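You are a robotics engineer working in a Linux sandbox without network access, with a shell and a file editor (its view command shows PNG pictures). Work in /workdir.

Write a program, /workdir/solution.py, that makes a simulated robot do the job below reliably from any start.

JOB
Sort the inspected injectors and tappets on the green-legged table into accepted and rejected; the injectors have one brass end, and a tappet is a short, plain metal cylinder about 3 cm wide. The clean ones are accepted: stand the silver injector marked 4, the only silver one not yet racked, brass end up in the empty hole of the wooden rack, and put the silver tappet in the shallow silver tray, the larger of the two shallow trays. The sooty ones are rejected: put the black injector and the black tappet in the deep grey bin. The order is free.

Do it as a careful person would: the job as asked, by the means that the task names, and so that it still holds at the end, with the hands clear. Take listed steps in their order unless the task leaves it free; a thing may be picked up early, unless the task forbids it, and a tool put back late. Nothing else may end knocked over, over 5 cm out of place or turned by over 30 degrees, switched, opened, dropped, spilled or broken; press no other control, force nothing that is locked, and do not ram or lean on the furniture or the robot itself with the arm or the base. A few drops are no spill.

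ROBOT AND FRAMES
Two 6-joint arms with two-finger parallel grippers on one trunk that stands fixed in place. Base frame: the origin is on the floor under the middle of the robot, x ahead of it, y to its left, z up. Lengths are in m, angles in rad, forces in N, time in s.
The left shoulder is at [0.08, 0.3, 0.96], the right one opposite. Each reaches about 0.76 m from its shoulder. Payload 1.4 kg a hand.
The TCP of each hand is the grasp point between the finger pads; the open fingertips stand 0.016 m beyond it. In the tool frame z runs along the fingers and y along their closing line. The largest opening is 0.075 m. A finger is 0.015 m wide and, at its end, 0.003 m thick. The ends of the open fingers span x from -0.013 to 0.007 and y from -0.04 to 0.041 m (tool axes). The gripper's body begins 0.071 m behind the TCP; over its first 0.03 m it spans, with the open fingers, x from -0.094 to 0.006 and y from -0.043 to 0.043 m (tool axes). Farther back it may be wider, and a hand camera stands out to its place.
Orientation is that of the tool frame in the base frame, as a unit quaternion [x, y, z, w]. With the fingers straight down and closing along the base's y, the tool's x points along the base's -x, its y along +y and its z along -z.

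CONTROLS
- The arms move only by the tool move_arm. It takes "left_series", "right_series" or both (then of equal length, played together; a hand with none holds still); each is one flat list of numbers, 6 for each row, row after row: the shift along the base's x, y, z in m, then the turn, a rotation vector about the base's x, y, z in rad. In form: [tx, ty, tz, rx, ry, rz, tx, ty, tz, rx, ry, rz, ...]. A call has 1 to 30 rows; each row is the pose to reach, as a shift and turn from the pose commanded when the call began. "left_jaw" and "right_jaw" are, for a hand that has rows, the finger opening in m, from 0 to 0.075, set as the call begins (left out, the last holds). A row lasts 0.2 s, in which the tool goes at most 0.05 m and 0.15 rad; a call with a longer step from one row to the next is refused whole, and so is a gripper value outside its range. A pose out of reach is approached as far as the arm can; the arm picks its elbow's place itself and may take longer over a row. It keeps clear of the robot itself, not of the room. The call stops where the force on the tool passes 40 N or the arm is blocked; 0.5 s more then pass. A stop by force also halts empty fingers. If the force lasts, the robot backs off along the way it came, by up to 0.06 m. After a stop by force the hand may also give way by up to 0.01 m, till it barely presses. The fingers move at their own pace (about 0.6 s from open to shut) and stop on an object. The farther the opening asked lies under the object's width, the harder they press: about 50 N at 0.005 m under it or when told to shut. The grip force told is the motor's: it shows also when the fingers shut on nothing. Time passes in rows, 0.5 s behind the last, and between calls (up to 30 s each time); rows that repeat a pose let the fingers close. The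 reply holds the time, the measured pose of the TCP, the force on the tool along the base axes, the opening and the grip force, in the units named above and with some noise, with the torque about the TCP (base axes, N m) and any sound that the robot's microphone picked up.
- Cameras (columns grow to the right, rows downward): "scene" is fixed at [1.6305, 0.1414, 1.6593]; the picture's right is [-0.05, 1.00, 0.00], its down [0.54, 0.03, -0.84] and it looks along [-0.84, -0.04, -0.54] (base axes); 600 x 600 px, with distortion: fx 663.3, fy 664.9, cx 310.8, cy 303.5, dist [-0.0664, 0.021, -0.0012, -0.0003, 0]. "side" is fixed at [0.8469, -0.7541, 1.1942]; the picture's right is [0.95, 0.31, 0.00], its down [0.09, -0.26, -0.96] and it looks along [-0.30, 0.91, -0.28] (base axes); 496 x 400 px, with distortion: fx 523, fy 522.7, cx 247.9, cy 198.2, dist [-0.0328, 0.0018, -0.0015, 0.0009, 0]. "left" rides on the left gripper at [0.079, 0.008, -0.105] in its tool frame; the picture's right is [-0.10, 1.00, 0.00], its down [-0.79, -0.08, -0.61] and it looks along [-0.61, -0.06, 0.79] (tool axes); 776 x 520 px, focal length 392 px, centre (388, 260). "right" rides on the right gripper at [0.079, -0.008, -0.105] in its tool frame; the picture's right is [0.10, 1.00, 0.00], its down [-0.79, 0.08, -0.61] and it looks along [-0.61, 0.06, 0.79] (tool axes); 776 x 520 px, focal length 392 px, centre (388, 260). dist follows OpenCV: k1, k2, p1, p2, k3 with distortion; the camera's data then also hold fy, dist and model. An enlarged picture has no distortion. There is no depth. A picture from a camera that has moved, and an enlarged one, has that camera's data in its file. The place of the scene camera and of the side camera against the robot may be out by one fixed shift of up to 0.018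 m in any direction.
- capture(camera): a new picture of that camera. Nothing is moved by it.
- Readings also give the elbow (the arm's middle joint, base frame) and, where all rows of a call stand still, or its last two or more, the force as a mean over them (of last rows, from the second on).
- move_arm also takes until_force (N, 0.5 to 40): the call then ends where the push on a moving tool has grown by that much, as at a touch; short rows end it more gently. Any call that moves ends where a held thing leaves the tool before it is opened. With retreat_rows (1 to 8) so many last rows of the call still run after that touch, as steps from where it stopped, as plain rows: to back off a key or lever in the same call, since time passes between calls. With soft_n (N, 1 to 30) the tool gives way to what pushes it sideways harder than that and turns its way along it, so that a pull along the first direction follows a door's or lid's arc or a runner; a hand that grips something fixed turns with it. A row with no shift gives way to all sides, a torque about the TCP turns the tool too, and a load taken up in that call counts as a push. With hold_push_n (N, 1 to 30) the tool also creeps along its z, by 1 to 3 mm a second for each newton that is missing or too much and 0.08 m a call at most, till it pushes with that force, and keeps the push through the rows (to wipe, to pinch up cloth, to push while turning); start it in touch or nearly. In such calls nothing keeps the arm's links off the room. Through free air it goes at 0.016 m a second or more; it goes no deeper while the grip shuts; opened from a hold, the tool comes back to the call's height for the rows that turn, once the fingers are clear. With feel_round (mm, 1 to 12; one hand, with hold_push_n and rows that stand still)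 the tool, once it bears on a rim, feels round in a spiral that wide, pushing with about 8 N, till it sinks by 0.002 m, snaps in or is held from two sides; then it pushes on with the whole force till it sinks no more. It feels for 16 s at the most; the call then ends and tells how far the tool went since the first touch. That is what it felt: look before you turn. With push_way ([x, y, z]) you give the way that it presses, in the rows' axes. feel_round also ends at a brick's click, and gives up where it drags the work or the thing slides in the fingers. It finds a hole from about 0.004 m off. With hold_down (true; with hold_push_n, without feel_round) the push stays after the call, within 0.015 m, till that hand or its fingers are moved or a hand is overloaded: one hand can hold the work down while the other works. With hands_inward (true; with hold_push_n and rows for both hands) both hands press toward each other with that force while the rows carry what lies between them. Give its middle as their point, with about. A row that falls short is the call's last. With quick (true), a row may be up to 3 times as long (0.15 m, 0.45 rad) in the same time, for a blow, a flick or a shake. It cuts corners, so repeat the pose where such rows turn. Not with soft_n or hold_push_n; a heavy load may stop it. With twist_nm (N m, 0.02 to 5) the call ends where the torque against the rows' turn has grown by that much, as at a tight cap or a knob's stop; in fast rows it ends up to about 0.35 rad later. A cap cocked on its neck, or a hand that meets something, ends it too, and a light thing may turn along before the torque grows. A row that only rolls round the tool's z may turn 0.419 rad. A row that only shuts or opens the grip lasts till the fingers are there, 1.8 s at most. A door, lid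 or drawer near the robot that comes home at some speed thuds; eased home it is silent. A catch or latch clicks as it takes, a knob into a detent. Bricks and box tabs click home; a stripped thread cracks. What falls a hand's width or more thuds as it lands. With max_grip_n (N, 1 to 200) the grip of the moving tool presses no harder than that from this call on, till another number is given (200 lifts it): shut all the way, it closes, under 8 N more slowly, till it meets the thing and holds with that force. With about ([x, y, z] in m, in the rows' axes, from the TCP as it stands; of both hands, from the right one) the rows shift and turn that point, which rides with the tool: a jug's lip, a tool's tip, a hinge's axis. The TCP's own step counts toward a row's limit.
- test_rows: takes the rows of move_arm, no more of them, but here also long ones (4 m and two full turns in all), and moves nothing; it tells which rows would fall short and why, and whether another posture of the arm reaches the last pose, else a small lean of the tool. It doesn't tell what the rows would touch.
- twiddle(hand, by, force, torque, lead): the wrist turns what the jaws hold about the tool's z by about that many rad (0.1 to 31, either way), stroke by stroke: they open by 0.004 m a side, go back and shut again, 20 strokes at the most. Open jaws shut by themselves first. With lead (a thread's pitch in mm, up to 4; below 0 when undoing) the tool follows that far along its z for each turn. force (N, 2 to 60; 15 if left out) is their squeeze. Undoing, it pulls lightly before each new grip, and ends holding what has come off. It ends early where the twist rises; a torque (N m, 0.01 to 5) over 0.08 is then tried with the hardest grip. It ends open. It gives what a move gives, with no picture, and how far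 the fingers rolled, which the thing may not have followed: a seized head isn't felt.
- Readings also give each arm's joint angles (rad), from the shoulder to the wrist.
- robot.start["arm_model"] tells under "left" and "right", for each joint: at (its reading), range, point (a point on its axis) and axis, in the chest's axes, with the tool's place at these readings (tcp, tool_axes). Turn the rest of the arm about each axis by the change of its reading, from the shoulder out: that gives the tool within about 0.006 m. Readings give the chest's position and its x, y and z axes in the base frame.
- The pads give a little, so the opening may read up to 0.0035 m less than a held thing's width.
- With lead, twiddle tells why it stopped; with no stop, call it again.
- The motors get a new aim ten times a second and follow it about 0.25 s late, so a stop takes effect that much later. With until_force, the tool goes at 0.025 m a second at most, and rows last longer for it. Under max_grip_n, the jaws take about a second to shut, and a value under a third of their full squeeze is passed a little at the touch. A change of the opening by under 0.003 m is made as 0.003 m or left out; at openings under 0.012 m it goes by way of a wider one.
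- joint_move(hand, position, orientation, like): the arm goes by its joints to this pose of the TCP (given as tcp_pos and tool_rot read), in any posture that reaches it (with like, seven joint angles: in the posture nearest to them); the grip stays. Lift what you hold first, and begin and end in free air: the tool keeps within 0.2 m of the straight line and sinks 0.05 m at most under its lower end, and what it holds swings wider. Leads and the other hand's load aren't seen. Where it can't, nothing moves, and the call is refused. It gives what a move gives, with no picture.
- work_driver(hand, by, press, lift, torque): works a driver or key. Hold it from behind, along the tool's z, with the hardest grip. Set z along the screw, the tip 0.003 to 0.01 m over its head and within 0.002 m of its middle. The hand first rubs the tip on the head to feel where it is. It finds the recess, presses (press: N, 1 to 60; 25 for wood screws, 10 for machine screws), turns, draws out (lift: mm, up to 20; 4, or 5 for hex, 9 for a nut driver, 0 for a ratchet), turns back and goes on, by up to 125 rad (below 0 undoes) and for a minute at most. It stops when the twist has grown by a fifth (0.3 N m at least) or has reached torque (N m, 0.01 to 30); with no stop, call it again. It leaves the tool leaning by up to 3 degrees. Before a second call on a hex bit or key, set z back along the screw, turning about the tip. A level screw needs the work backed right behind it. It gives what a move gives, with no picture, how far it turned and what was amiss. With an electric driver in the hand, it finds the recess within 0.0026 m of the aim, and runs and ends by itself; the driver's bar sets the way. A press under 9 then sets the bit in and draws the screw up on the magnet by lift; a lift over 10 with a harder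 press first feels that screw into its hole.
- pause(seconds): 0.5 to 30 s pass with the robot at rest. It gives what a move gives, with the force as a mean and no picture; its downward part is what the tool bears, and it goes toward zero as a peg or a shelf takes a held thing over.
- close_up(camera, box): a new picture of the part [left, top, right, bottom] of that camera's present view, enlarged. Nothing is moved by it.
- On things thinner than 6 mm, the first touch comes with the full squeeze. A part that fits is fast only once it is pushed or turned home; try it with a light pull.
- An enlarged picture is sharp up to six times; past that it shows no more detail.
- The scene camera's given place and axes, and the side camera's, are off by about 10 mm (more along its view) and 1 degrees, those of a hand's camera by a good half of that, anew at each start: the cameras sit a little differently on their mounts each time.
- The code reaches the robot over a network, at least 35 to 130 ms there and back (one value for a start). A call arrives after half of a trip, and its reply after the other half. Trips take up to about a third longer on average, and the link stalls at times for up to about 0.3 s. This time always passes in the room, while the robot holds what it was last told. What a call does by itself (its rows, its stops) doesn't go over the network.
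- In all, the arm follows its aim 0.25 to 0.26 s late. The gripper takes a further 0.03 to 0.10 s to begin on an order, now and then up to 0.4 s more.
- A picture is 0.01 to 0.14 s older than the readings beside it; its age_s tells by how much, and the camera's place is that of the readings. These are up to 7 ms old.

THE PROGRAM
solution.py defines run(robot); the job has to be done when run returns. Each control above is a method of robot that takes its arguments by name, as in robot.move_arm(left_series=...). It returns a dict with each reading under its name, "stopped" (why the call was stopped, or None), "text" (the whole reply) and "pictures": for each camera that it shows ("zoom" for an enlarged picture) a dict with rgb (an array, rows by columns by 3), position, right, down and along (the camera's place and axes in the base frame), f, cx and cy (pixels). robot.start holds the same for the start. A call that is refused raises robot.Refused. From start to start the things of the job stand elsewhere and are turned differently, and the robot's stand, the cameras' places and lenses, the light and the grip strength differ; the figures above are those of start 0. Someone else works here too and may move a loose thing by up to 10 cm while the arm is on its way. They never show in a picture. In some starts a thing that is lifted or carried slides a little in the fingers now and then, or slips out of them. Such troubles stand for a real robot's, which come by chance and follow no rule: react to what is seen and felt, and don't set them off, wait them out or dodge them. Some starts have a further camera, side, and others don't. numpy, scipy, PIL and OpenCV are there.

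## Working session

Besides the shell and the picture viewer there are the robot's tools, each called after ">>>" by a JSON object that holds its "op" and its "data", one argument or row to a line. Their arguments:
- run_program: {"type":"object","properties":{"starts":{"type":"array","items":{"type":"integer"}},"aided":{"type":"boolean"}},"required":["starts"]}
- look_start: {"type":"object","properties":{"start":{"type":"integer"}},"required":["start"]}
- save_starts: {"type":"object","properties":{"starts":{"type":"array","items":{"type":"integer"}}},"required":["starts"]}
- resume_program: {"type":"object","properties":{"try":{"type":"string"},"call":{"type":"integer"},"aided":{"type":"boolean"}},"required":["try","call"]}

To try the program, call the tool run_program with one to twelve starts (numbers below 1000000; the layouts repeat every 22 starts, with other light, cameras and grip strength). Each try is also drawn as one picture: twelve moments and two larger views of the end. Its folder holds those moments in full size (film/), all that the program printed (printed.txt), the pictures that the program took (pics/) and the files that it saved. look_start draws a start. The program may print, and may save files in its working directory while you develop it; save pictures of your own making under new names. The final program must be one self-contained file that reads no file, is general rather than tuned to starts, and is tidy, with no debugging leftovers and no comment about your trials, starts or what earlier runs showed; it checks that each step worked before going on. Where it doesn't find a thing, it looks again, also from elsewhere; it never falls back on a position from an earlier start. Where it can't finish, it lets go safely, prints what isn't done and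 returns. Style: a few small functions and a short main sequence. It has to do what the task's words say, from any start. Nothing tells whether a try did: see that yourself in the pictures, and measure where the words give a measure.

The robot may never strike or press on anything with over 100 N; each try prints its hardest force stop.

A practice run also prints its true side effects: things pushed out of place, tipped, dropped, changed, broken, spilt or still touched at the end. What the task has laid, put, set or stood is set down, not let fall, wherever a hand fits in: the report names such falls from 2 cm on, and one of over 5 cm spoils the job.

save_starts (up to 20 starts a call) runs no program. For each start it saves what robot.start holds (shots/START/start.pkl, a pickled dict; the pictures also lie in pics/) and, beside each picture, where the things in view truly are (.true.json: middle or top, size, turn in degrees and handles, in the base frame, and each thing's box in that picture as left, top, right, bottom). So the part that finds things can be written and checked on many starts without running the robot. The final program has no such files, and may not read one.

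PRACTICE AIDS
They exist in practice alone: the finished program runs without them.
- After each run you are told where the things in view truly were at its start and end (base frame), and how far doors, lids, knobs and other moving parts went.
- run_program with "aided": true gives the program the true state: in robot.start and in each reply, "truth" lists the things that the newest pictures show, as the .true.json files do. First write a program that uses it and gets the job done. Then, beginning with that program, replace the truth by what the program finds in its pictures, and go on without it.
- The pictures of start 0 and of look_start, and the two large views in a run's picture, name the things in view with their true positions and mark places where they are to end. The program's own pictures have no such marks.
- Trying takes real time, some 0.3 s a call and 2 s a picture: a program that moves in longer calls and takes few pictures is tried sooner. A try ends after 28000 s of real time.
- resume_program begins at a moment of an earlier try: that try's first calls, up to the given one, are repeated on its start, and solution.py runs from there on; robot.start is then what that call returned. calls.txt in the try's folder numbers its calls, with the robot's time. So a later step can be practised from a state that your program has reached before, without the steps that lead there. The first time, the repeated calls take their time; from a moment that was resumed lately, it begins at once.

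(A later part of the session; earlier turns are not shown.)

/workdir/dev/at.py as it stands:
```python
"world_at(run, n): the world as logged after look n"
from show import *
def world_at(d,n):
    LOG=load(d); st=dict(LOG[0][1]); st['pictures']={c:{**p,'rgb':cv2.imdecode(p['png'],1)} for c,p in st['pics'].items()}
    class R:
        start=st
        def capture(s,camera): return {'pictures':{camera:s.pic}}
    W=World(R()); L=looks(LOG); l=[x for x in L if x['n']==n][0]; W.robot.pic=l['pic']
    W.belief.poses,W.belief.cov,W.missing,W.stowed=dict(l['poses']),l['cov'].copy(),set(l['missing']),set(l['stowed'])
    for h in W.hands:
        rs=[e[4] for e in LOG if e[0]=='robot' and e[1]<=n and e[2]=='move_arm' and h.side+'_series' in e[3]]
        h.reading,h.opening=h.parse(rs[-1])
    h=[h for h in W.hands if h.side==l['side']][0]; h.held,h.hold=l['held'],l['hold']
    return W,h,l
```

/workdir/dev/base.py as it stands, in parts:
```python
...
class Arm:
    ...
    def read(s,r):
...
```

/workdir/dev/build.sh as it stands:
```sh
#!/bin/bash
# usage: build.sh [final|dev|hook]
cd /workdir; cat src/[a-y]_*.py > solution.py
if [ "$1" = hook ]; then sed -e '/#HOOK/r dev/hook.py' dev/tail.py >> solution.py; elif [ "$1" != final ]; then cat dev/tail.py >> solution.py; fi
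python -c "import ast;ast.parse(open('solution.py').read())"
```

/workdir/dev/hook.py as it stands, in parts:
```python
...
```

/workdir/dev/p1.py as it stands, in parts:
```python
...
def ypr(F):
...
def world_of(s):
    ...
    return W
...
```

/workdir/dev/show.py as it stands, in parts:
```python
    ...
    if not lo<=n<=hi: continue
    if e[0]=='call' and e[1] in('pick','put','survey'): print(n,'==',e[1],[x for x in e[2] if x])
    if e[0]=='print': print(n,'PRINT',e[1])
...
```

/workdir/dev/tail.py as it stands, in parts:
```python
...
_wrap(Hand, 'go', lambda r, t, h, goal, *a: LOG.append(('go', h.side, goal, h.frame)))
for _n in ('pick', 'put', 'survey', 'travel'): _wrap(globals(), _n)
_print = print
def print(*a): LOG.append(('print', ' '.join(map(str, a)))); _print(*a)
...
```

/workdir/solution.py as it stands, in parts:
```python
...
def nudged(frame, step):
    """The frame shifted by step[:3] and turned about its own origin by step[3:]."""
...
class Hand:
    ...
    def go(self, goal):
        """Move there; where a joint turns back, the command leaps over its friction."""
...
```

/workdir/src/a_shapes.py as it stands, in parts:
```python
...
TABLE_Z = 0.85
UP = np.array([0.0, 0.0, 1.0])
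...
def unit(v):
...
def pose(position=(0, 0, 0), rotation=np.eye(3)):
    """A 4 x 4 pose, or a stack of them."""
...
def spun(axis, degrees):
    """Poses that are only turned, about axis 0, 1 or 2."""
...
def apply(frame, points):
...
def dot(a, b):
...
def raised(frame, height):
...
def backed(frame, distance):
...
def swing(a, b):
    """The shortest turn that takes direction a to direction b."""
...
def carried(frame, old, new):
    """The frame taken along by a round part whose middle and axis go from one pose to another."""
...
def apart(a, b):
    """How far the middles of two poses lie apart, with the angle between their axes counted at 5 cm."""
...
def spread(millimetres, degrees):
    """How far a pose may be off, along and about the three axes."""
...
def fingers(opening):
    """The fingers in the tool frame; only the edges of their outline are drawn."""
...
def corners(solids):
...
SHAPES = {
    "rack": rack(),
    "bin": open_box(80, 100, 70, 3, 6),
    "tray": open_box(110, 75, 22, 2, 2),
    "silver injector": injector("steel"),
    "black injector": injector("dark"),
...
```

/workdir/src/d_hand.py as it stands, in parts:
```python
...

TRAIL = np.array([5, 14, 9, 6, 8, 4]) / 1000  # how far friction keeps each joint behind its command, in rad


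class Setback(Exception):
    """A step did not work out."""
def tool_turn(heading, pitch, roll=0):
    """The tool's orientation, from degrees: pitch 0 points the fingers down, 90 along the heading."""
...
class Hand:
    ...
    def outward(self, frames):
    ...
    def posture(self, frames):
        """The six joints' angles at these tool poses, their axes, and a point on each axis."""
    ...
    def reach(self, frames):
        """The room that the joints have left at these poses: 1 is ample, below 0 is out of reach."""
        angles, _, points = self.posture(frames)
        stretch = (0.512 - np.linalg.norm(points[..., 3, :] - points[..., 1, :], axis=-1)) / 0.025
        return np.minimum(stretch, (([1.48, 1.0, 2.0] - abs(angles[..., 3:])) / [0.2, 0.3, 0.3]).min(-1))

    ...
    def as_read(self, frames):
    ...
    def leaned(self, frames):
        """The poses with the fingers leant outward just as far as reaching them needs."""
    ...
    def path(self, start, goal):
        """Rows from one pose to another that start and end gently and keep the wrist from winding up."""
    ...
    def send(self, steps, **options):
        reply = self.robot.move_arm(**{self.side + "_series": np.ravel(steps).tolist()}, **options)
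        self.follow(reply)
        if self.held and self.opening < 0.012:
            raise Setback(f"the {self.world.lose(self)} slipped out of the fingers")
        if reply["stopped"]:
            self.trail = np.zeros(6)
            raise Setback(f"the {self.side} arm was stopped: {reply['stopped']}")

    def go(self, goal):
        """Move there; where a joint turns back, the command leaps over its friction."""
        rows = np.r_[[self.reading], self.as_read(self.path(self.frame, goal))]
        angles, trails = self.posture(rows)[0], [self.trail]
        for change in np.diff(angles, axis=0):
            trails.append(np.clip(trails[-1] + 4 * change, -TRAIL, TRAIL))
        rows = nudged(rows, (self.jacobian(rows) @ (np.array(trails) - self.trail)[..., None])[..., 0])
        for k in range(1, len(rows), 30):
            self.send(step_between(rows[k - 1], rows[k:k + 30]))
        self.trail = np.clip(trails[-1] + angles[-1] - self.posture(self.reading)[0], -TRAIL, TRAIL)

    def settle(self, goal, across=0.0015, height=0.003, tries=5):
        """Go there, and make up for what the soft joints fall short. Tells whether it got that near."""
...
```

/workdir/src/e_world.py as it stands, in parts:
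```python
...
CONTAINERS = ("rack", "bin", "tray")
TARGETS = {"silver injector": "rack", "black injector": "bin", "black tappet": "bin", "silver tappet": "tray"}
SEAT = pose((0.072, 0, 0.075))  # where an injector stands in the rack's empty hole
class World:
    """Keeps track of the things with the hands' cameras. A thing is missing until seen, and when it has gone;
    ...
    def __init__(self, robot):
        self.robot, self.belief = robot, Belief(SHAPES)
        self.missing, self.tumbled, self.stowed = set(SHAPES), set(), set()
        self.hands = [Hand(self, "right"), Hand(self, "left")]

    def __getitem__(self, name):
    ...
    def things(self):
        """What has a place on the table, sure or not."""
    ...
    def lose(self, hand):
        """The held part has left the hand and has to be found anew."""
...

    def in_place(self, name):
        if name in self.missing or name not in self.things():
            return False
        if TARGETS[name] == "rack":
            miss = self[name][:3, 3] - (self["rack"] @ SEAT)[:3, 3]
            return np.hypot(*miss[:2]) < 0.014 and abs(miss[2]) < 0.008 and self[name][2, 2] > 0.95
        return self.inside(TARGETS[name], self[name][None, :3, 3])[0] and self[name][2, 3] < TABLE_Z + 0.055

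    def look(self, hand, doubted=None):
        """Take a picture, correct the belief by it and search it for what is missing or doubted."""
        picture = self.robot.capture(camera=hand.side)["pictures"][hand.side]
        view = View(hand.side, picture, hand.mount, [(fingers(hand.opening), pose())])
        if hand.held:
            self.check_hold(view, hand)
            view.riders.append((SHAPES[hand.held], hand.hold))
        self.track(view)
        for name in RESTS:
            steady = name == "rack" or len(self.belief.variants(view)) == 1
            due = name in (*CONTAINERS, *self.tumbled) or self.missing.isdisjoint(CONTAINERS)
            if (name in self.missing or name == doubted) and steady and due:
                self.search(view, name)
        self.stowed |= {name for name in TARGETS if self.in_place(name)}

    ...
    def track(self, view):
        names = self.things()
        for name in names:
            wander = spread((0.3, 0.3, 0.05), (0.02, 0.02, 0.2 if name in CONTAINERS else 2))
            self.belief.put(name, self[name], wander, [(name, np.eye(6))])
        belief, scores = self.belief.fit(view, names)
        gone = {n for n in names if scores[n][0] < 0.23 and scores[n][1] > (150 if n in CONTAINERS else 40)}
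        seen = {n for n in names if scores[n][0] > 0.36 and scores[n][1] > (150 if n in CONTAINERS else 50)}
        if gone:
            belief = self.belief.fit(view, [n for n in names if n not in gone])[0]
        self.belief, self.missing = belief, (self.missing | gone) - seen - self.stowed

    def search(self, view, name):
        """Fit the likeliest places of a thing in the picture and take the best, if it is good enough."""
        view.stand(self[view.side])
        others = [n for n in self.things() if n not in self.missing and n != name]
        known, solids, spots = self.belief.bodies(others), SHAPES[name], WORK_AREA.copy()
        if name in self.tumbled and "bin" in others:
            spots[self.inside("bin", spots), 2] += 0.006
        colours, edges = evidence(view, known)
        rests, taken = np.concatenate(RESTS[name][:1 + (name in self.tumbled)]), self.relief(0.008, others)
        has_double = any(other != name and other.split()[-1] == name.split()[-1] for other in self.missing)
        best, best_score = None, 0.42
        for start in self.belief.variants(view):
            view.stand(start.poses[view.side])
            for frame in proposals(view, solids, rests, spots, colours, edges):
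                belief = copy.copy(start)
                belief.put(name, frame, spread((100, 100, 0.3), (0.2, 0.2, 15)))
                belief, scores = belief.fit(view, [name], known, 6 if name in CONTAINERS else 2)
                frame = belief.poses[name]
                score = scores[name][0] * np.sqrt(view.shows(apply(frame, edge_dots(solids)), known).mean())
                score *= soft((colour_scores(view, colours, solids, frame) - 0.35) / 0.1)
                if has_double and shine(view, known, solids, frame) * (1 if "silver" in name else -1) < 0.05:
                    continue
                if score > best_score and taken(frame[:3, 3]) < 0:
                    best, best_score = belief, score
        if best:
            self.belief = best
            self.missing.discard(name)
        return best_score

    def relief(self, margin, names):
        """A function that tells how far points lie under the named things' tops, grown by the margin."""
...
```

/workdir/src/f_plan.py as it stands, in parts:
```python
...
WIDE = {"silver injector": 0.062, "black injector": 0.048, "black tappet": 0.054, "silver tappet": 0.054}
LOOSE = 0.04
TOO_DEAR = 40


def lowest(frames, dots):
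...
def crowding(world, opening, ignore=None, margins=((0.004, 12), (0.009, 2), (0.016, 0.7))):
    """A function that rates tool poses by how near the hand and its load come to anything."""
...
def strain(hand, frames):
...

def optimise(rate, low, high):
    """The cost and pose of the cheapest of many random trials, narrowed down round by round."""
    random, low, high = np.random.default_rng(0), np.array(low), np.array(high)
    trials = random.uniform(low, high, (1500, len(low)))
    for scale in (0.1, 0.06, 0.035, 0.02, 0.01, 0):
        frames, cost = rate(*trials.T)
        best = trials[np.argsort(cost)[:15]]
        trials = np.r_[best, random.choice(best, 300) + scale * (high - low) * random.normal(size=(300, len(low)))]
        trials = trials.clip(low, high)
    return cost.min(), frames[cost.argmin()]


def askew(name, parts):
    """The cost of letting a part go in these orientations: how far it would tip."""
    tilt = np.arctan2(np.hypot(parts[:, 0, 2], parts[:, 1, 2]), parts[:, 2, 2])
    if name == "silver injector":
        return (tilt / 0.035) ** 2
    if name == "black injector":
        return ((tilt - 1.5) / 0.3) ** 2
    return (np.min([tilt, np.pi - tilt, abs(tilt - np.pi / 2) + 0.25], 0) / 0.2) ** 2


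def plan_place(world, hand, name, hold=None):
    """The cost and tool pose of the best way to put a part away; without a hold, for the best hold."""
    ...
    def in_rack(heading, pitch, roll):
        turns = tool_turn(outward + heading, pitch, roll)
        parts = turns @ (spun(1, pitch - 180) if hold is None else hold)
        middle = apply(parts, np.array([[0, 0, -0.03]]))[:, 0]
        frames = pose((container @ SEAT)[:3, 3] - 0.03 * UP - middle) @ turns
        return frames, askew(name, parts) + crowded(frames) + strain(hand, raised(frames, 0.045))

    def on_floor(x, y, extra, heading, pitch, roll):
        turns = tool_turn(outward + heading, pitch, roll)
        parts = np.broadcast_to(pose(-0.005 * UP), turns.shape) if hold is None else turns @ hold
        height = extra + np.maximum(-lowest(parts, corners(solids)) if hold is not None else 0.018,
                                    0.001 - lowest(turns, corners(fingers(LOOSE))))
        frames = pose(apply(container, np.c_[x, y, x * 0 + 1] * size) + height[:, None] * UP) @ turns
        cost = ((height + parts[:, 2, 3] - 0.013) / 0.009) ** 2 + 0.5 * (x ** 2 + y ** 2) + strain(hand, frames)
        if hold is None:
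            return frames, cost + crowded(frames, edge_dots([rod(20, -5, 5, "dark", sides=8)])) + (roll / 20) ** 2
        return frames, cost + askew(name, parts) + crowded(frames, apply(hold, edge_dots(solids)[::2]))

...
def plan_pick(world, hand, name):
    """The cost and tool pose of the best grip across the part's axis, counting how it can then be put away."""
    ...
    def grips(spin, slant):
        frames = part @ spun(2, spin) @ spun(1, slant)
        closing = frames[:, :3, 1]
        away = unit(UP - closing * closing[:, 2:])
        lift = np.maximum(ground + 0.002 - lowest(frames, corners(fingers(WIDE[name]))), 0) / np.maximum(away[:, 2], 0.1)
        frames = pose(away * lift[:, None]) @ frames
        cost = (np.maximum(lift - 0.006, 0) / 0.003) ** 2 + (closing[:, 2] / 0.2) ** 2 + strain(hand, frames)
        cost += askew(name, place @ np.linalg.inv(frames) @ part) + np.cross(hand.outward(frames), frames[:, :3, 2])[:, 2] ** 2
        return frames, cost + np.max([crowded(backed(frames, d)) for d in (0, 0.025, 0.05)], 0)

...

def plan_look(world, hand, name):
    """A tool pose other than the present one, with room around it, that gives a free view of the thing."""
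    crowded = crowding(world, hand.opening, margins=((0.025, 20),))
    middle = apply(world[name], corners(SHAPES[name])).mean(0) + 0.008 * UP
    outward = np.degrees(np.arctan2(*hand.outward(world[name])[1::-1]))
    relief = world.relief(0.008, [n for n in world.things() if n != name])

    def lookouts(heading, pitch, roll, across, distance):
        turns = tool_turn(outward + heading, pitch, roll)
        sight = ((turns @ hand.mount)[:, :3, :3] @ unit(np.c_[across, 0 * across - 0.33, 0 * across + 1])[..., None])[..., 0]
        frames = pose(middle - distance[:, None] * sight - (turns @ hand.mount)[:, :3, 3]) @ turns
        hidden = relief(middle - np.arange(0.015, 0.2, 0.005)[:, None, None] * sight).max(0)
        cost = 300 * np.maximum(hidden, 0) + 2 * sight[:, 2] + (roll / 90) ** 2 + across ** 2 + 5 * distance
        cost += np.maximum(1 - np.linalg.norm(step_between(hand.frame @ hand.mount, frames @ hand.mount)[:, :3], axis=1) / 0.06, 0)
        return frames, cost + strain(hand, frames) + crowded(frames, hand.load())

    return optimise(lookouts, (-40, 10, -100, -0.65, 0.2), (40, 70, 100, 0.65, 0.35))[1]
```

```bash
cd /workdir && cp -r src src_v2 && python - <<'EOF'
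import re
def sub(f,a,b):
    s=open('src/'+f).read(); assert s.count(a)==1,(f,a,s.count(a)); open('src/'+f,'w').write(s.replace(a,b))
# hand
sub('d_hand.py',"TRAIL = np.array([5, 14, 9, 6, 8, 4]) / 1000  # how far friction keeps each joint behind its command, in rad\n\n\n","")
sub('d_hand.py','''        angles, _, points = self.posture(frames)
        stretch''','''        angles, _, points = self.posture(frames @ np.linalg.inv(self.frame) @ self.reading)
        stretch''')
sub('d_hand.py','''        reply = self.robot.move_arm(**{self.side + "_series": np.ravel(steps).tolist()}, **options)
''','''        try:
            reply = self.robot.move_arm(**{self.side + "_series": np.ravel(steps).tolist()}, **options)
        except self.robot.Refused as refusal:
            raise Setback(f"a move of the {self.side} arm was refused: {refusal}")
''')
sub('d_hand.py','''        """Move there; where a joint turns back, the command leaps over its friction."""
        rows = np.r_[[self.reading], self.as_read(self.path(self.frame, goal))]
        angles, trails = self.posture(rows)[0], [self.trail]
        for change in np.diff(angles, axis=0):
            trails.append(np.clip(trails[-1] + 4 * change, -TRAIL, TRAIL))
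''','''        """Move there. Friction makes each joint trail its command, so where it turns back, the command leaps."""
        rows = np.r_[[self.reading], self.as_read(self.path(self.frame, goal))]
        play = np.array([3, 25 * np.linalg.norm(goal[:3, 3] - self.base), 7.5, 5, 4.5, 5]) / 1000
        angles, trails = self.posture(rows)[0], [self.trail]
        for change in np.diff(angles, axis=0):
            trails.append(np.clip(trails[-1] + 4 * change, -play, play))
''')
sub('d_hand.py',"np.clip(trails[-1] + angles[-1] - self.posture(self.reading)[0], -TRAIL, TRAIL)","np.clip(trails[-1] + 0.4 * (angles[-1] - self.posture(self.reading)[0]), -play, play)")
# world
sub('e_world.py','''        self.missing, self.tumbled, self.stowed = set(SHAPES), set(), set()
''','''        self.missing, self.tumbled, self.stowed = set(SHAPES), set(), set()
        self.front = 1.0  # the least x at which a thing has been found, so at which there is table
''')
sub('e_world.py','''    def in_place(self, name):
        if name in self.missing or name not in self.things():
            return False
        if TARGETS''','''    def in_place(self, name):
        """Whether a part's believed pose is the one in which it is to end."""
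        if name not in TARGETS or TARGETS[name] not in self.belief.poses:
            return False
        if TARGETS''')
sub('e_world.py',"self.stowed |= {name for name in TARGETS if self.in_place(name)}","self.stowed |= {name for name in self.things() if name not in self.missing and self.in_place(name)}")
sub('e_world.py','''        gone = {n for n in names if scores[n][0] < 0.23 and scores[n][1] > (150 if n in CONTAINERS else 40)}
        seen = {n for n in names if scores[n][0] > 0.36 and scores[n][1] > (150 if n in CONTAINERS else 50)}
''','''        met = {n: share for n, (share, length) in scores.items() if length > (150 if n in CONTAINERS else 45)}
        gone = {n for n in met if met[n] < 0.23}
        seen = {n for n in met if met[n] > (0.25 if self.in_place(n) else 0.36)}
''')
sub('e_world.py','''            self.belief = best
''','''            self.belief, self.front = best, min(self.front, best.poses[name][0, 3])
''')
# planning
sub('f_plan.py','''LOOSE = 0.04
TOO_DEAR = 40
''','''LOOSE = 0.04  # the opening that lets a part go; WIDE has those that pass over one
DETOUR = 10  # the cost of laying a part down for another grip
TOO_DEAR = 40
''')
sub('f_plan.py','''def askew(name, parts):
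    """The cost of letting a part go in these orientations: how far it would tip."""
    tilt = np.arctan2(np.hypot(parts[:, 0, 2], parts[:, 1, 2]), parts[:, 2, 2])
    if name == "silver injector":
        return (tilt / 0.035) ** 2
    if name == "black injector":
''','''def askew(name, parts, target):
    """The cost of letting a part go in these orientations: how far it would tip."""
    tilt = np.arctan2(np.hypot(parts[:, 0, 2], parts[:, 1, 2]), parts[:, 2, 2])
    if target == "rack":
        return (tilt / 0.035) ** 2
    if "injector" in name:
''')
sub('f_plan.py','askew(name, parts) + crowded(frames) + strain','askew(name, parts, "rack") + crowded(frames) + strain')
sub('f_plan.py','cost + askew(name, parts) + crowded(frames, apply','cost + askew(name, parts, TARGETS[name]) + crowded(frames, apply')
sub('f_plan.py','''        cost += askew(name, place @ np.linalg.inv(frames) @ part) + np.cross(hand.outward(frames), frames[:, :3, 2])[:, 2] ** 2
''','''        cost += np.minimum(askew(name, place @ np.linalg.inv(frames) @ part, TARGETS[name]), DETOUR)
        cost += np.cross(hand.outward(frames), frames[:, :3, 2])[:, 2] ** 2
''')
sub('f_plan.py','''def plan_look(''','''def plan_aside(world, hand):
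    """A tool pose that lays the held part crosswise on a free spot near the shoulder, where many grips reach it."""
    crowded, load, beset = crowding(world, LOOSE), hand.load(), world.relief(0.04, world.things())

    def spots(x, y, heading, pitch, roll):
        turns = tool_turn(heading, pitch, roll)
        fall = np.maximum(lowest(turns, load) + 0.001 - lowest(turns, corners(fingers(LOOSE))), 0)
        frames = pose(np.c_[x, y, TABLE_Z + fall - lowest(turns, load)]) @ turns
        parts = frames @ hand.hold
        cost = askew(hand.held, parts, "table") + (fall / 0.005) ** 2 + strain(hand, frames) + crowded(frames, load)
        cost += 5 * (beset(apply(frames, load)).max(1) > 0) + 40 * np.linalg.norm(parts[:, :3, 3] - hand.base, axis=1)
        return frames, cost + (dot(parts[:, :3, 2], hand.outward(parts))[:, 0] / 0.3) ** 2

    x, y = world.front + 0.015, hand.base[1]
    return optimise(spots, (x, y - 0.2, -100, -20, -110), (x + 0.08, y + 0.1 * hand.sign + 0.1, 100, 70, 110))[1]


def plan_look(''')
sub('f_plan.py',"(x, y - 0.2, -100, -20, -110), (x + 0.08, y + 0.1 * hand.sign + 0.1, 100, 70, 110)","(x, y - 0.15, -100, -20, -110), (x + 0.08, y + 0.15, 100, 70, 110)")
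EOF
cat > src/g_job.py <<'EOF'


# ---------------------------------------------------------------- steps

LOOKOUTS = [  # x, y to the hand's own side, z, heading toward that side, pitch
    (0.46, 0.16, 1.11, -8, 35), (0.40, 0.21, 1.09, 0, 23), (0.46, 0.36, 1.09, 5, 32), (0.38, 0.11, 1.06, -10, 15)]
ABOVE_ALL = 1.03


def lookout(hand, k=0):
    x, y, z, heading, pitch = LOOKOUTS[k]
    return pose((x, hand.sign * y, z)) @ tool_turn(hand.sign * heading, pitch)


def travel(world, hand, goal, least_height=TABLE_Z):
    """Go to the goal, or as near above it as there is ample room, passing over whatever is in the way."""
    crowded, load = crowding(world, hand.opening, margins=((0.022, 1),)), hand.load()

    def free(frames):
        return crowded(frames, load).max() == 0 and lowest(frames, np.r_[load, [0.016 * UP]]).min() > TABLE_Z + 0.02

    def lifted(frame, height=0):
        frames = hand.leaned(raised(frame, max(height - frame[2, 3], 0) + np.arange(0, 0.2, 0.01)))
        return next((f for f in frames if free(f[None])), frames[-1])

    for height in np.arange(least_height, 1.13, 0.015):
        ends = lifted(hand.frame, height), lifted(goal, height)
        if free(hand.path(*ends)):
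            break
    for frame in (*ends, lifted(goal)):
        if not hand.settle(frame, 0.01, 0.008, 3) and apart(hand.frame, frame) > 0.025:
            raise Setback(f"the {hand.side} arm does not get to its place")


def survey(world, names):
    """Look over the table from one place after another until the named things are all found."""
    for k in (*range(len(LOOKOUTS)), 0):
        for hand in world.hands * 2:
            if world.missing.isdisjoint(names):
                return
            travel(world, hand, lookout(hand, k), ABOVE_ALL)
            world.look(hand)
        world.tumbled |= world.missing & set(TARGETS)


def confirm(world, hand, name, earlier, doubted=False):
    """Look whether the named thing is still there, and whether things are where they were when the plan was made."""
    world.look(hand, name if doubted else None)
    moved = [n for n in world.things() if n not in world.stowed and apart(world[n], earlier.get(n, pose())) > 0.02]
    if name in world.missing or moved:
        raise Setback(f"the {(moved or [name])[0]} is not where it was")


def choose(world, names):
    """The hand, the part to do next and the grip: the first part that is easy, else the easiest."""
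    plans = [(TOO_DEAR, None, None, None)]
    for name in names:
        if world.missing.isdisjoint([name, TARGETS[name]]) and plans[0][0] > 8:
            plans += [(*plan_pick(world, hand, name), hand, name) for hand in world.hands]
            plans.sort(key=lambda plan: plan[0])
    _, grip, hand, name = plans[0]
    return hand, name, grip


def pick(world, hand, name, grip):
    """Close in on the part, looking at each stage, then grip and lift it."""
    earlier = world.belief.poses
    hand.grip(WIDE[name])
    travel(world, hand, raised(backed(grip, 0.1), 0.02))
    for distance, across, height in ((0.055, 0.005, 0.005), (0.022, 0.003, 0.004), (0, 0.002, 0.003), (0, 0.002, 0.003)):
        confirm(world, hand, name, earlier, doubted=distance > 0.05)
        hand.settle(backed(carried(grip, earlier[name], world[name]), distance), across, height)
    hand.grip(0)
    if not 0.021 < hand.opening < 0.034:
        world.tumbled.add(name)
        hand.grip(WIDE[name])
        raise Setback(f"the fingers did not close on the {name}")
    hold = np.linalg.inv(hand.frame) @ world[name]
    hand.held = name
    hand.hold = pose(hold[:3, 3] * [1, 0, 1], swing(hold[:3, 2], unit(hold[:3, 2] * [1, 0, 1])) @ hold[:3, :3])
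    hand.settle(raised(hand.frame, 0.03), 0.01, 0.012, 2)
    world.look(hand)


def release(world, hand):
    """Let the part go, draw back and see where it has come to rest."""
    part = hand.frame @ hand.hold
    name = world.lose(hand)
    sunk = raised(part, TABLE_Z + 0.003 - lowest(part, corners(SHAPES[name])))
    world.belief.put(name, sunk, spread((10, 10, 3), (6, 6, 12)))
    hand.grip(LOOSE)
    hand.settle(raised(hand.frame, 0.05), 0.01, 0.012, 2)
    for _ in range(3):
        if name in world.missing:
            travel(world, hand, plan_look(world, hand, name))
            world.look(hand)


def lay_aside(world, hand):
    spot = plan_aside(world, hand)
    travel(world, hand, raised(spot, 0.05))
    for height in (0.02, 0):
        world.look(hand)
        hand.settle(raised(spot, height), 0.004, 0.003)
    release(world, hand)


def lower_into_hole(hand, sighted):
    """First the nozzle goes in, which has ample play; then the body, which has little."""
    for height, across in ((0.058, 0.003), (0.033, 0.0015), (0.027, 0.001)):
        hand.settle(sighted(height), across)
    seat = sighted(0)
    hand.settle(raised(seat, 0.025), 0.001)
    hand.settle(raised(seat, 0.008), 0.003, 0.005, 2)
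    if hand.frame[2, 3] - seat[2, 3] > 0.015:
        hand.send(np.zeros((2, 6)), hold_push_n=5, feel_round=5, push_way=[0, 0, -1])
    if not hand.settle(raised(hand.frame, seat[2, 3] - hand.frame[2, 3]), 0.006, 0.003, 4):
        if hand.frame[2, 3] - seat[2, 3] > 0.008:
            raise Setback("the injector does not go into the hole")


def put(world, hand):
    """Bring the held part to its container, looking at each stage, and set it down.
    One that is held in a way that does not suit is laid aside, to be gripped anew."""
    name, target = hand.held, TARGETS[hand.held]
    survey(world, [target])
    earlier, hold = world.belief.poses, hand.hold
    cost, planned = plan_place(world, hand, name, hold)
    if target in world.missing or cost > min(plan_place(world, hand, name)[0] + 2 * DETOUR, TOO_DEAR):
        return lay_aside(world, hand)

    def sighted(height):
        confirm(world, hand, target, earlier)
        if apart(hand.hold, hold) > 0.006:
            raise Setback(f"the {name} has slid in the fingers")
        goal = world[target] @ np.linalg.inv(earlier[target]) @ planned
        return raised(carried(goal, goal @ hand.hold, goal @ hold), height)

    travel(world, hand, raised(planned, 0.08))
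    if target == "rack":
        lower_into_hole(hand, sighted)
    else:
        hand.settle(sighted(0.04), 0.003, 0.006)
        hand.settle(sighted(0), 0.003, 0.003)
    release(world, hand)


def sort_one(world):
    """Put away the part in hand, or else the next one. Tells whether there is no more that can be done."""
    hand = next((hand for hand in world.hands if hand.held), None)
    if hand is None:
        todo = [name for name in TARGETS if name not in world.stowed]
        survey(world, todo + [TARGETS[name] for name in todo])
        hand, name, grip = choose(world, [name for name in todo if name not in world.stowed])
        if hand is None:
            return True
        for other in world.hands:
            if other is not hand:
                travel(world, other, lookout(other), ABOVE_ALL)
        pick(world, hand, name, grip)
    put(world, hand)
    return False


def stand_back(world):
    """Empty the hands and take them clear of everything."""
    for hand in world.hands:
        if hand.held:
            lay_aside(world, hand)
        travel(world, hand, lookout(hand), ABOVE_ALL)
    return True


def persist(world, step, times):
    """Repeat a step, in spite of setbacks, until it tells that it is through."""
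    for _ in range(times):
        try:
            for hand in world.hands:
                if not hand.held and hand.opening < 0.02:
                    hand.grip(LOOSE)
            if step(world):
                return
        except Setback as setback:
            print(setback)


def run(robot):
    world = World(robot)
    persist(world, sort_one, 24)
    persist(world, stand_back, 4)
    for name, target in TARGETS.items():
        why = "not found" if not world.missing.isdisjoint([name, target]) else "could not be put there"
        print(f"{name}: in the {target}" if name in world.stowed else f"NOT DONE: {name} into the {target} ({why})")
EOF
cat > dev/p2.py <<'EOF'
from p1 import *
W=world_of(int(sys.argv[1])); n='silver injector'; W.front=min(W[k][0,3] for k in TARGETS); print('front',W.front)
x,y=W[n][:2,3]
for yaw in range(0,360,30):
    W.belief.put(n,pose((x,y,TABLE_Z))@raised(spun(2,yaw)@spun(1,85.2),.0141),spread(1,1)); out='%3d'%yaw
    for k in range(3):
        c,g,h=min(((*plan_pick(W,h,n),h) for h in W.hands),key=lambda p:p[0]); hold=np.linalg.inv(g)@W[n]; c2,p=plan_place(W,h,n,hold); c0=plan_place(W,h,n)[0]
        out+=' | %s %.1f %s place %.1f/%.1f'%(h.side[0],c,ypr(g),c2,c0)
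        if c2<min(c0+2*DETOUR,TOO_DEAR): break
        h.held,h.hold=n,hold; s=plan_aside(W,h); h.held=None; F=s@hold; out+=' aside %s %s tilt %.0f'%((F[:3,3]*1000).round(),ypr(s),np.degrees(np.arccos(F[2,2]))); W.belief.put(n,F,spread(1,1))
    print(out,flush=True)
EOF
python dev/p2.py 2 > out/a.txt & python dev/p2.py 19 > out/b.txt; wait; cat out/a.txt out/b.txt
```

```text
front 0.5602821184775223
  0 | r 15.7 (1,36,1) place 461.6/5.6 aside [ 577. -439.  867.] (56,38,-19) tilt 85 | r 9.1 (-73,18,-143) place 4.4/5.6
 30 | r 15.8 (24,46,-7) place 679.0/5.6 aside [ 576. -436.  865.] (58,44,-17) tilt 88 | r 10.5 (-78,20,-148) place 4.4/5.6
 60 | r 18.9 (54,46,-6) place 678.1/5.6 aside [ 577. -436.  865.] (59,45,-18) tilt 87 | r 9.5 (-77,19,-148) place 4.4/5.6
 90 | l 24.6 (-76,36,-162) place 36.7/7.4 aside [634. 344. 894.] (3,50,72) tilt 54 | l 11.6 (-49,31,48) place 7.3/7.4
120 | l 17.6 (-59,46,0) place 1884.7/7.4 aside [641. 348. 874.] (32,42,-47) tilt 73 | l 17.9 (58,48,-4) place 1376.7/7.4 aside [644. 349. 874.] (50,49,-25) tilt 73 | l 12.3 (-23,20,88) place 5.7/7.4
150 | r 16.2 (-25,47,6) place 1815.9/5.6 aside [ 586. -434.  871.] (-80,41,32) tilt 76 | r 7.1 (-39,13,-114) place 4.9/5.6
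180 | r 15.7 (0,37,0) place 2225.5/5.6 aside [ 580. -450.  865.] (47,38,-10) tilt 86 | r 6.3 (40,17,164) place 5.3/5.6
210 | r 16.5 (23,47,-10) place 1826.6/5.6 aside [ 599. -434.  867.] (-79,46,29) tilt 81 | r 8.4 (-50,16,-129) place 4.4/5.6
240 | r 19.0 (57,50,-4) place 1717.1/5.6 aside [ 577. -439.  872.] (-84,42,29) tilt 75 | r 6.7 (-39,11,-114) place 5.3/5.6
270 | r 20.0 (44,20,131) place 4.1/5.6
300 | l 17.6 (-59,46,1) place 695.3/7.4 aside [575. 203. 865.] (-79,34,0) tilt 97 | l 17.7 (-76,29,4) place 559.2/7.4 aside [578. 202. 870.] (-50,41,35) tilt 91 | l 17.7 (-75,30,4) place 455.7/7.4 aside [614. 355. 869.] (64,30,-32) tilt 95
330 | r 16.1 (-25,46,6) place 700.8/5.6 aside [ 576. -429.  865.] (59,45,-16) tilt 88 | r 9.6 (-78,20,-148) place 4.5/5.6
front 0.5758599561006118
  0 | r 15.9 (0,41,0) place 572.4/5.8 aside [ 592. -436.  867.] (56,47,-17) tilt 81 | r 9.9 (-48,14,-116) place 5.2/5.8
 30 | r 18.8 (28,49,-1) place 784.3/5.8 aside [ 592. -447.  867.] (54,47,-16) tilt 89 | r 18.4 (57,49,-13) place 867.2/5.8 aside [ 593. -436.  866.] (56,46,-23) tilt 94 | r 12.9 (-72,25,-142) place 5.5/5.8
 60 | r 21.4 (47,44,-15) place 608.0/5.8 aside [ 594. -440.  865.] (49,45,-31) tilt 87 | r 12.3 (-61,18,-133) place 5.2/5.8
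 90 | r 29.8 (68,43,-26) place 529.2/5.8 aside [ 595. -436.  864.] (52,40,-28) tilt 89 | r 13.4 (-65,19,-139) place 5.2/5.8
120 | r 27.2 (0,25,-115) place 3.3/5.8
150 | r 16.7 (-25,47,7) place 1889.4/5.8 aside [ 608. -150.  869.] (81,45,-33) tilt 79 | r 9.8 (32,16,107) place 5.1/5.8
180 | r 15.9 (0,41,0) place 2139.8/5.8 aside [ 593. -435.  871.] (-77,34,27) tilt 76 | r 7.7 (-18,13,-97) place 5.4/5.8
210 | r 18.9 (28,49,-2) place 1801.2/5.8 aside [ 597. -154.  871.] (78,46,-35) tilt 77 | r 8.0 (23,14,101) place 5.3/5.8
240 | r 21.5 (49,44,-15) place 2044.2/5.8 aside [ 595. -442.  867.] (-76,45,33) tilt 83 | r 8.7 (-47,14,-127) place 5.3/5.8
270 | r 25.0 (33,23,119) place 3.7/5.8
300 | r 32.3 (-41,53,26) place 785.0/5.8 aside [ 596. -440.  866.] (52,43,-28) tilt 95 | r 13.4 (-72,25,-142) place 5.5/5.8
330 | r 16.6 (-23,47,8) place 710.3/5.8 aside [ 593. -435.  866.] (55,45,-23) tilt 89 | r 12.3 (-66,20,-136) place 5.2/5.8
```

```bash
cd /workdir && python - <<'EOF'
import re
def sub(f,a,b):
    s=open('src/'+f).read(); assert s.count(a)==1,(f,a,s.count(a)); open('src/'+f,'w').write(s.replace(a,b))
sub('e_world.py','''        self.front = 1.0  # the least x at which a thing has been found, so at which there is table
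''','')
sub('e_world.py','self.belief, self.front = best, min(self.front, best.poses[name][0, 3])','self.belief = best')
s=open('src/f_plan.py').read(); i=s.index('def plan_aside'); j=s.index('def plan_look')
s=s[:i]+'''def plan_aside(world, hand):
    """A tool pose that lays the held part crosswise on a free spot near the shoulder, where many grips reach it."""
    crowded, load, beset = crowding(world, LOOSE), hand.load(), world.relief(0.04, world.things())

    def spots(x, y, yaw, tilt, spin):
        parts = spun(2, yaw) @ spun(1, tilt) @ spun(2, spin)
        turns = parts @ np.linalg.inv(hand.hold)
        fall = np.maximum(lowest(turns, load) + 0.001 - lowest(turns, corners(fingers(LOOSE))), 0)
        frames = pose(np.c_[x, y, TABLE_Z + fall - lowest(turns, load)]) @ turns
        cost = 4 * askew(hand.held, parts, "table") + (fall / 0.005) ** 2 + strain(hand, frames) + crowded(frames, load)
        cost += 5 * (beset(apply(frames, load)).max(1) > 0) + 60 * np.hypot(x - hand.base[0], y - hand.base[1])
        return frames, cost + (dot(parts[:, :3, 2], hand.outward(frames))[:, 0] / 0.3) ** 2

    x, y = world["rack"][0, 3] - TABLE_BEFORE_RACK, hand.base[1]
    return optimise(spots, (x, y - 0.15, 0, 0, 0), (x + 0.08, y + 0.15, 360, 180, 360), 6000)[1]


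'''+s[j:]
s=s.replace("TOO_DEAR = 40\n","TOO_DEAR = 40\nTABLE_BEFORE_RACK = 0.165  # so far before the rack a part still lies well on the table\n").replace("def optimise(rate, low, high):","def optimise(rate, low, high, count=1500):").replace("(1500, len(low))","(count, len(low))")
open('src/f_plan.py','w').write(s)
EOF
sed -i 's/; W.front=.*$//; s/^x,y=W\[n\]\[:2,3\]/x,y=W[n][:2,3]\nfor k in list(TARGETS)[1:]: W.belief.drop(k)/' dev/p2.py
python dev/p2.py 2 > out/a.txt & python dev/p2.py 19 > out/b.txt; wait; cat out/a.txt out/b.txt
```

```text
  0 | r 15.7 (1,36,1) place 461.6/5.6 aside [ 525. -306.  865.] (84,36,-6) tilt 86 | r 5.8 (-91,15,178) place 5.4/5.6
 30 | r 15.8 (24,46,-7) place 679.0/5.6 aside [ 525. -297.  864.] (82,44,-7) tilt 87 | r 5.8 (-91,16,-179) place 5.4/5.6
 60 | r 18.9 (54,46,-6) place 678.1/5.6 aside [ 525. -288.  865.] (77,45,-16) tilt 87 | r 5.8 (-90,17,178) place 5.4/5.6
 90 | l 23.6 (-82,51,14) place 1712.9/7.4 aside [525. 255. 870.] (-75,43,15) tilt 77 | l 7.8 (-30,7,-124) place 6.2/7.4
120 | l 17.6 (-59,46,0) place 1884.7/7.4 aside [525. 245. 869.] (-93,39,0) tilt 78 | l 7.6 (-62,6,-147) place 6.5/7.4
150 | r 16.2 (-25,47,6) place 1815.9/5.6 aside [ 525. -295.  865.] (85,46,-3) tilt 85 | r 5.8 (86,15,179) place 5.4/5.6
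180 | r 15.7 (0,37,0) place 2225.5/5.6 aside [ 525. -291.  865.] (-83,39,6) tilt 86 | r 5.8 (-90,16,177) place 5.4/5.6
210 | r 16.5 (23,47,-10) place 1826.6/5.6 aside [ 525. -277.  865.] (80,46,-11) tilt 84 | r 5.8 (87,14,-180) place 5.4/5.6
240 | r 19.0 (57,50,-4) place 1717.1/5.6 aside [ 528. -288.  866.] (80,47,-13) tilt 82 | r 5.8 (87,12,179) place 5.4/5.6
270 | r 20.0 (44,20,131) place 4.1/5.6
300 | l 17.6 (-59,46,1) place 695.3/7.4 aside [533. 221. 866.] (69,45,-12) tilt 86 | l 7.5 (-95,13,-174) place 5.8/7.4
330 | r 16.1 (-25,46,6) place 700.8/5.6 aside [ 525. -304.  864.] (-83,45,6) tilt 87 | r 5.8 (91,17,-179) place 5.4/5.6
  0 | r 15.9 (0,41,0) place 572.4/5.8 aside [ 575. -299.  867.] (78,42,-13) tilt 85 | r 7.2 (-61,12,-149) place 5.4/5.8
 30 | r 18.8 (28,49,-1) place 784.3/5.8 aside [ 575. -320.  865.] (77,46,-6) tilt 89 | r 8.7 (-71,16,-151) place 5.5/5.8
 60 | r 20.3 (51,51,-12) place 793.6/5.8 aside [ 575. -300.  864.] (77,46,-14) tilt 90 | r 8.1 (-71,16,-158) place 5.6/5.8
 90 | r 28.9 (71,50,-25) place 715.5/5.8 aside [ 575. -299.  865.] (79,46,-14) tilt 88 | r 7.1 (-67,15,-157) place 5.6/5.8
120 | r 27.2 (0,25,-115) place 3.3/5.8
150 | r 16.7 (-25,47,7) place 1889.4/5.8 aside [ 575. -293.  865.] (-78,47,15) tilt 84 | r 6.8 (-60,11,-152) place 5.4/5.8
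180 | r 15.9 (0,41,0) place 2139.8/5.8 aside [ 575. -297.  866.] (-79,43,12) tilt 87 | r 6.9 (-65,14,-156) place 5.5/5.8
210 | r 18.9 (28,49,-2) place 1801.2/5.8 aside [ 575. -269.  867.] (83,46,-10) tilt 82 | r 6.6 (56,9,146) place 5.5/5.8
240 | r 20.5 (52,50,-12) place 1794.4/5.8 aside [ 575. -318.  865.] (78,48,-13) tilt 83 | r 6.7 (55,11,147) place 5.4/5.8
270 | r 25.1 (31,23,117) place 3.4/5.8
300 | r 32.3 (-41,53,26) place 785.0/5.8 aside [ 576. -256.  866.] (74,49,-24) tilt 88 | r 7.6 (-61,16,-151) place 5.6/5.8
330 | r 16.6 (-23,47,8) place 710.3/5.8 aside [ 575. -304.  866.] (70,47,-23) tilt 87 | r 7.1 (-65,15,-152) place 5.6/5.8
```

```bash
cd /workdir && cat > dev/drop.py <<'EOF'
_pick = pick; _dropped = []
def pick(world, hand, name, grip):
    _pick(world, hand, name, grip)
    if name == "silver injector" and not _dropped:
        _dropped.append(1); rng = np.random.default_rng(int(abs(hand.reading[:3, 3]).sum() * 1e5))
        hand.go(nudged(hand.frame, np.r_[0, 0, 0.02, rng.normal(size=2) * 0.1, 0]))
        hand.grip(0.07); world.lose(hand); hand.grip(0.07)
        raise Setback("TEST: dropped")
EOF
sed -i 's#^if \[ "$1" = hook \]; then sed -e .*dev/tail.py >> solution.py; elif#if [ -f "dev/$1.py" ]; then sed -e "/\#HOOK/r dev/$1.py" dev/tail.py >> solution.py; elif#' dev/build.sh && cat dev/build.sh && sed -i "s/for _n in ('pick', 'put', 'survey', 'travel')/for _n in ('pick', 'put', 'survey', 'travel', 'lay_aside')/" dev/tail.py && sed -i "s/in('pick','put','survey')/in('pick','put','lay_aside')/" dev/show.py && dev/build.sh drop && tail -20 solution.py
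```

```text
#!/bin/bash
# usage: build.sh [final|dev|hook]
cd /workdir; cat src/[a-y]_*.py > solution.py
if [ -f "dev/$1.py" ]; then sed -e "/#HOOK/r dev/$1.py" dev/tail.py >> solution.py; elif [ "$1" != final ]; then cat dev/tail.py >> solution.py; fi
python -c "import ast;ast.parse(open('solution.py').read())"
for _n in ('plan_pick', 'plan_place'):
    _wrap(globals(), _n, lambda r, t, w, h, name, *a, _n=_n: LOG.append(('plan', _n, h.side, name, r, t)))
_wrap(Hand, 'go', lambda r, t, h, goal, *a: LOG.append(('go', h.side, goal, h.frame)))
for _n in ('pick', 'put', 'survey', 'travel', 'lay_aside'): _wrap(globals(), _n)
_print = print
def print(*a): LOG.append(('print', ' '.join(map(str, a)))); _print(*a)
_run = run
#HOOK
_pick = pick; _dropped = []
def pick(world, hand, name, grip):
    _pick(world, hand, name, grip)
    if name == "silver injector" and not _dropped:
        _dropped.append(1); rng = np.random.default_rng(int(abs(hand.reading[:3, 3]).sum() * 1e5))
        hand.go(nudged(hand.frame, np.r_[0, 0, 0.02, rng.normal(size=2) * 0.1, 0]))
        hand.grip(0.07); world.lose(hand); hand.grip(0.07)
        raise Setback("TEST: dropped")
def run(robot):
    try: _run(Proxy(robot))
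    except Exception: print(traceback.format_exc()[-900:])
    finally: pickle.dump(LOG, open('log.pkl', 'wb'))
```

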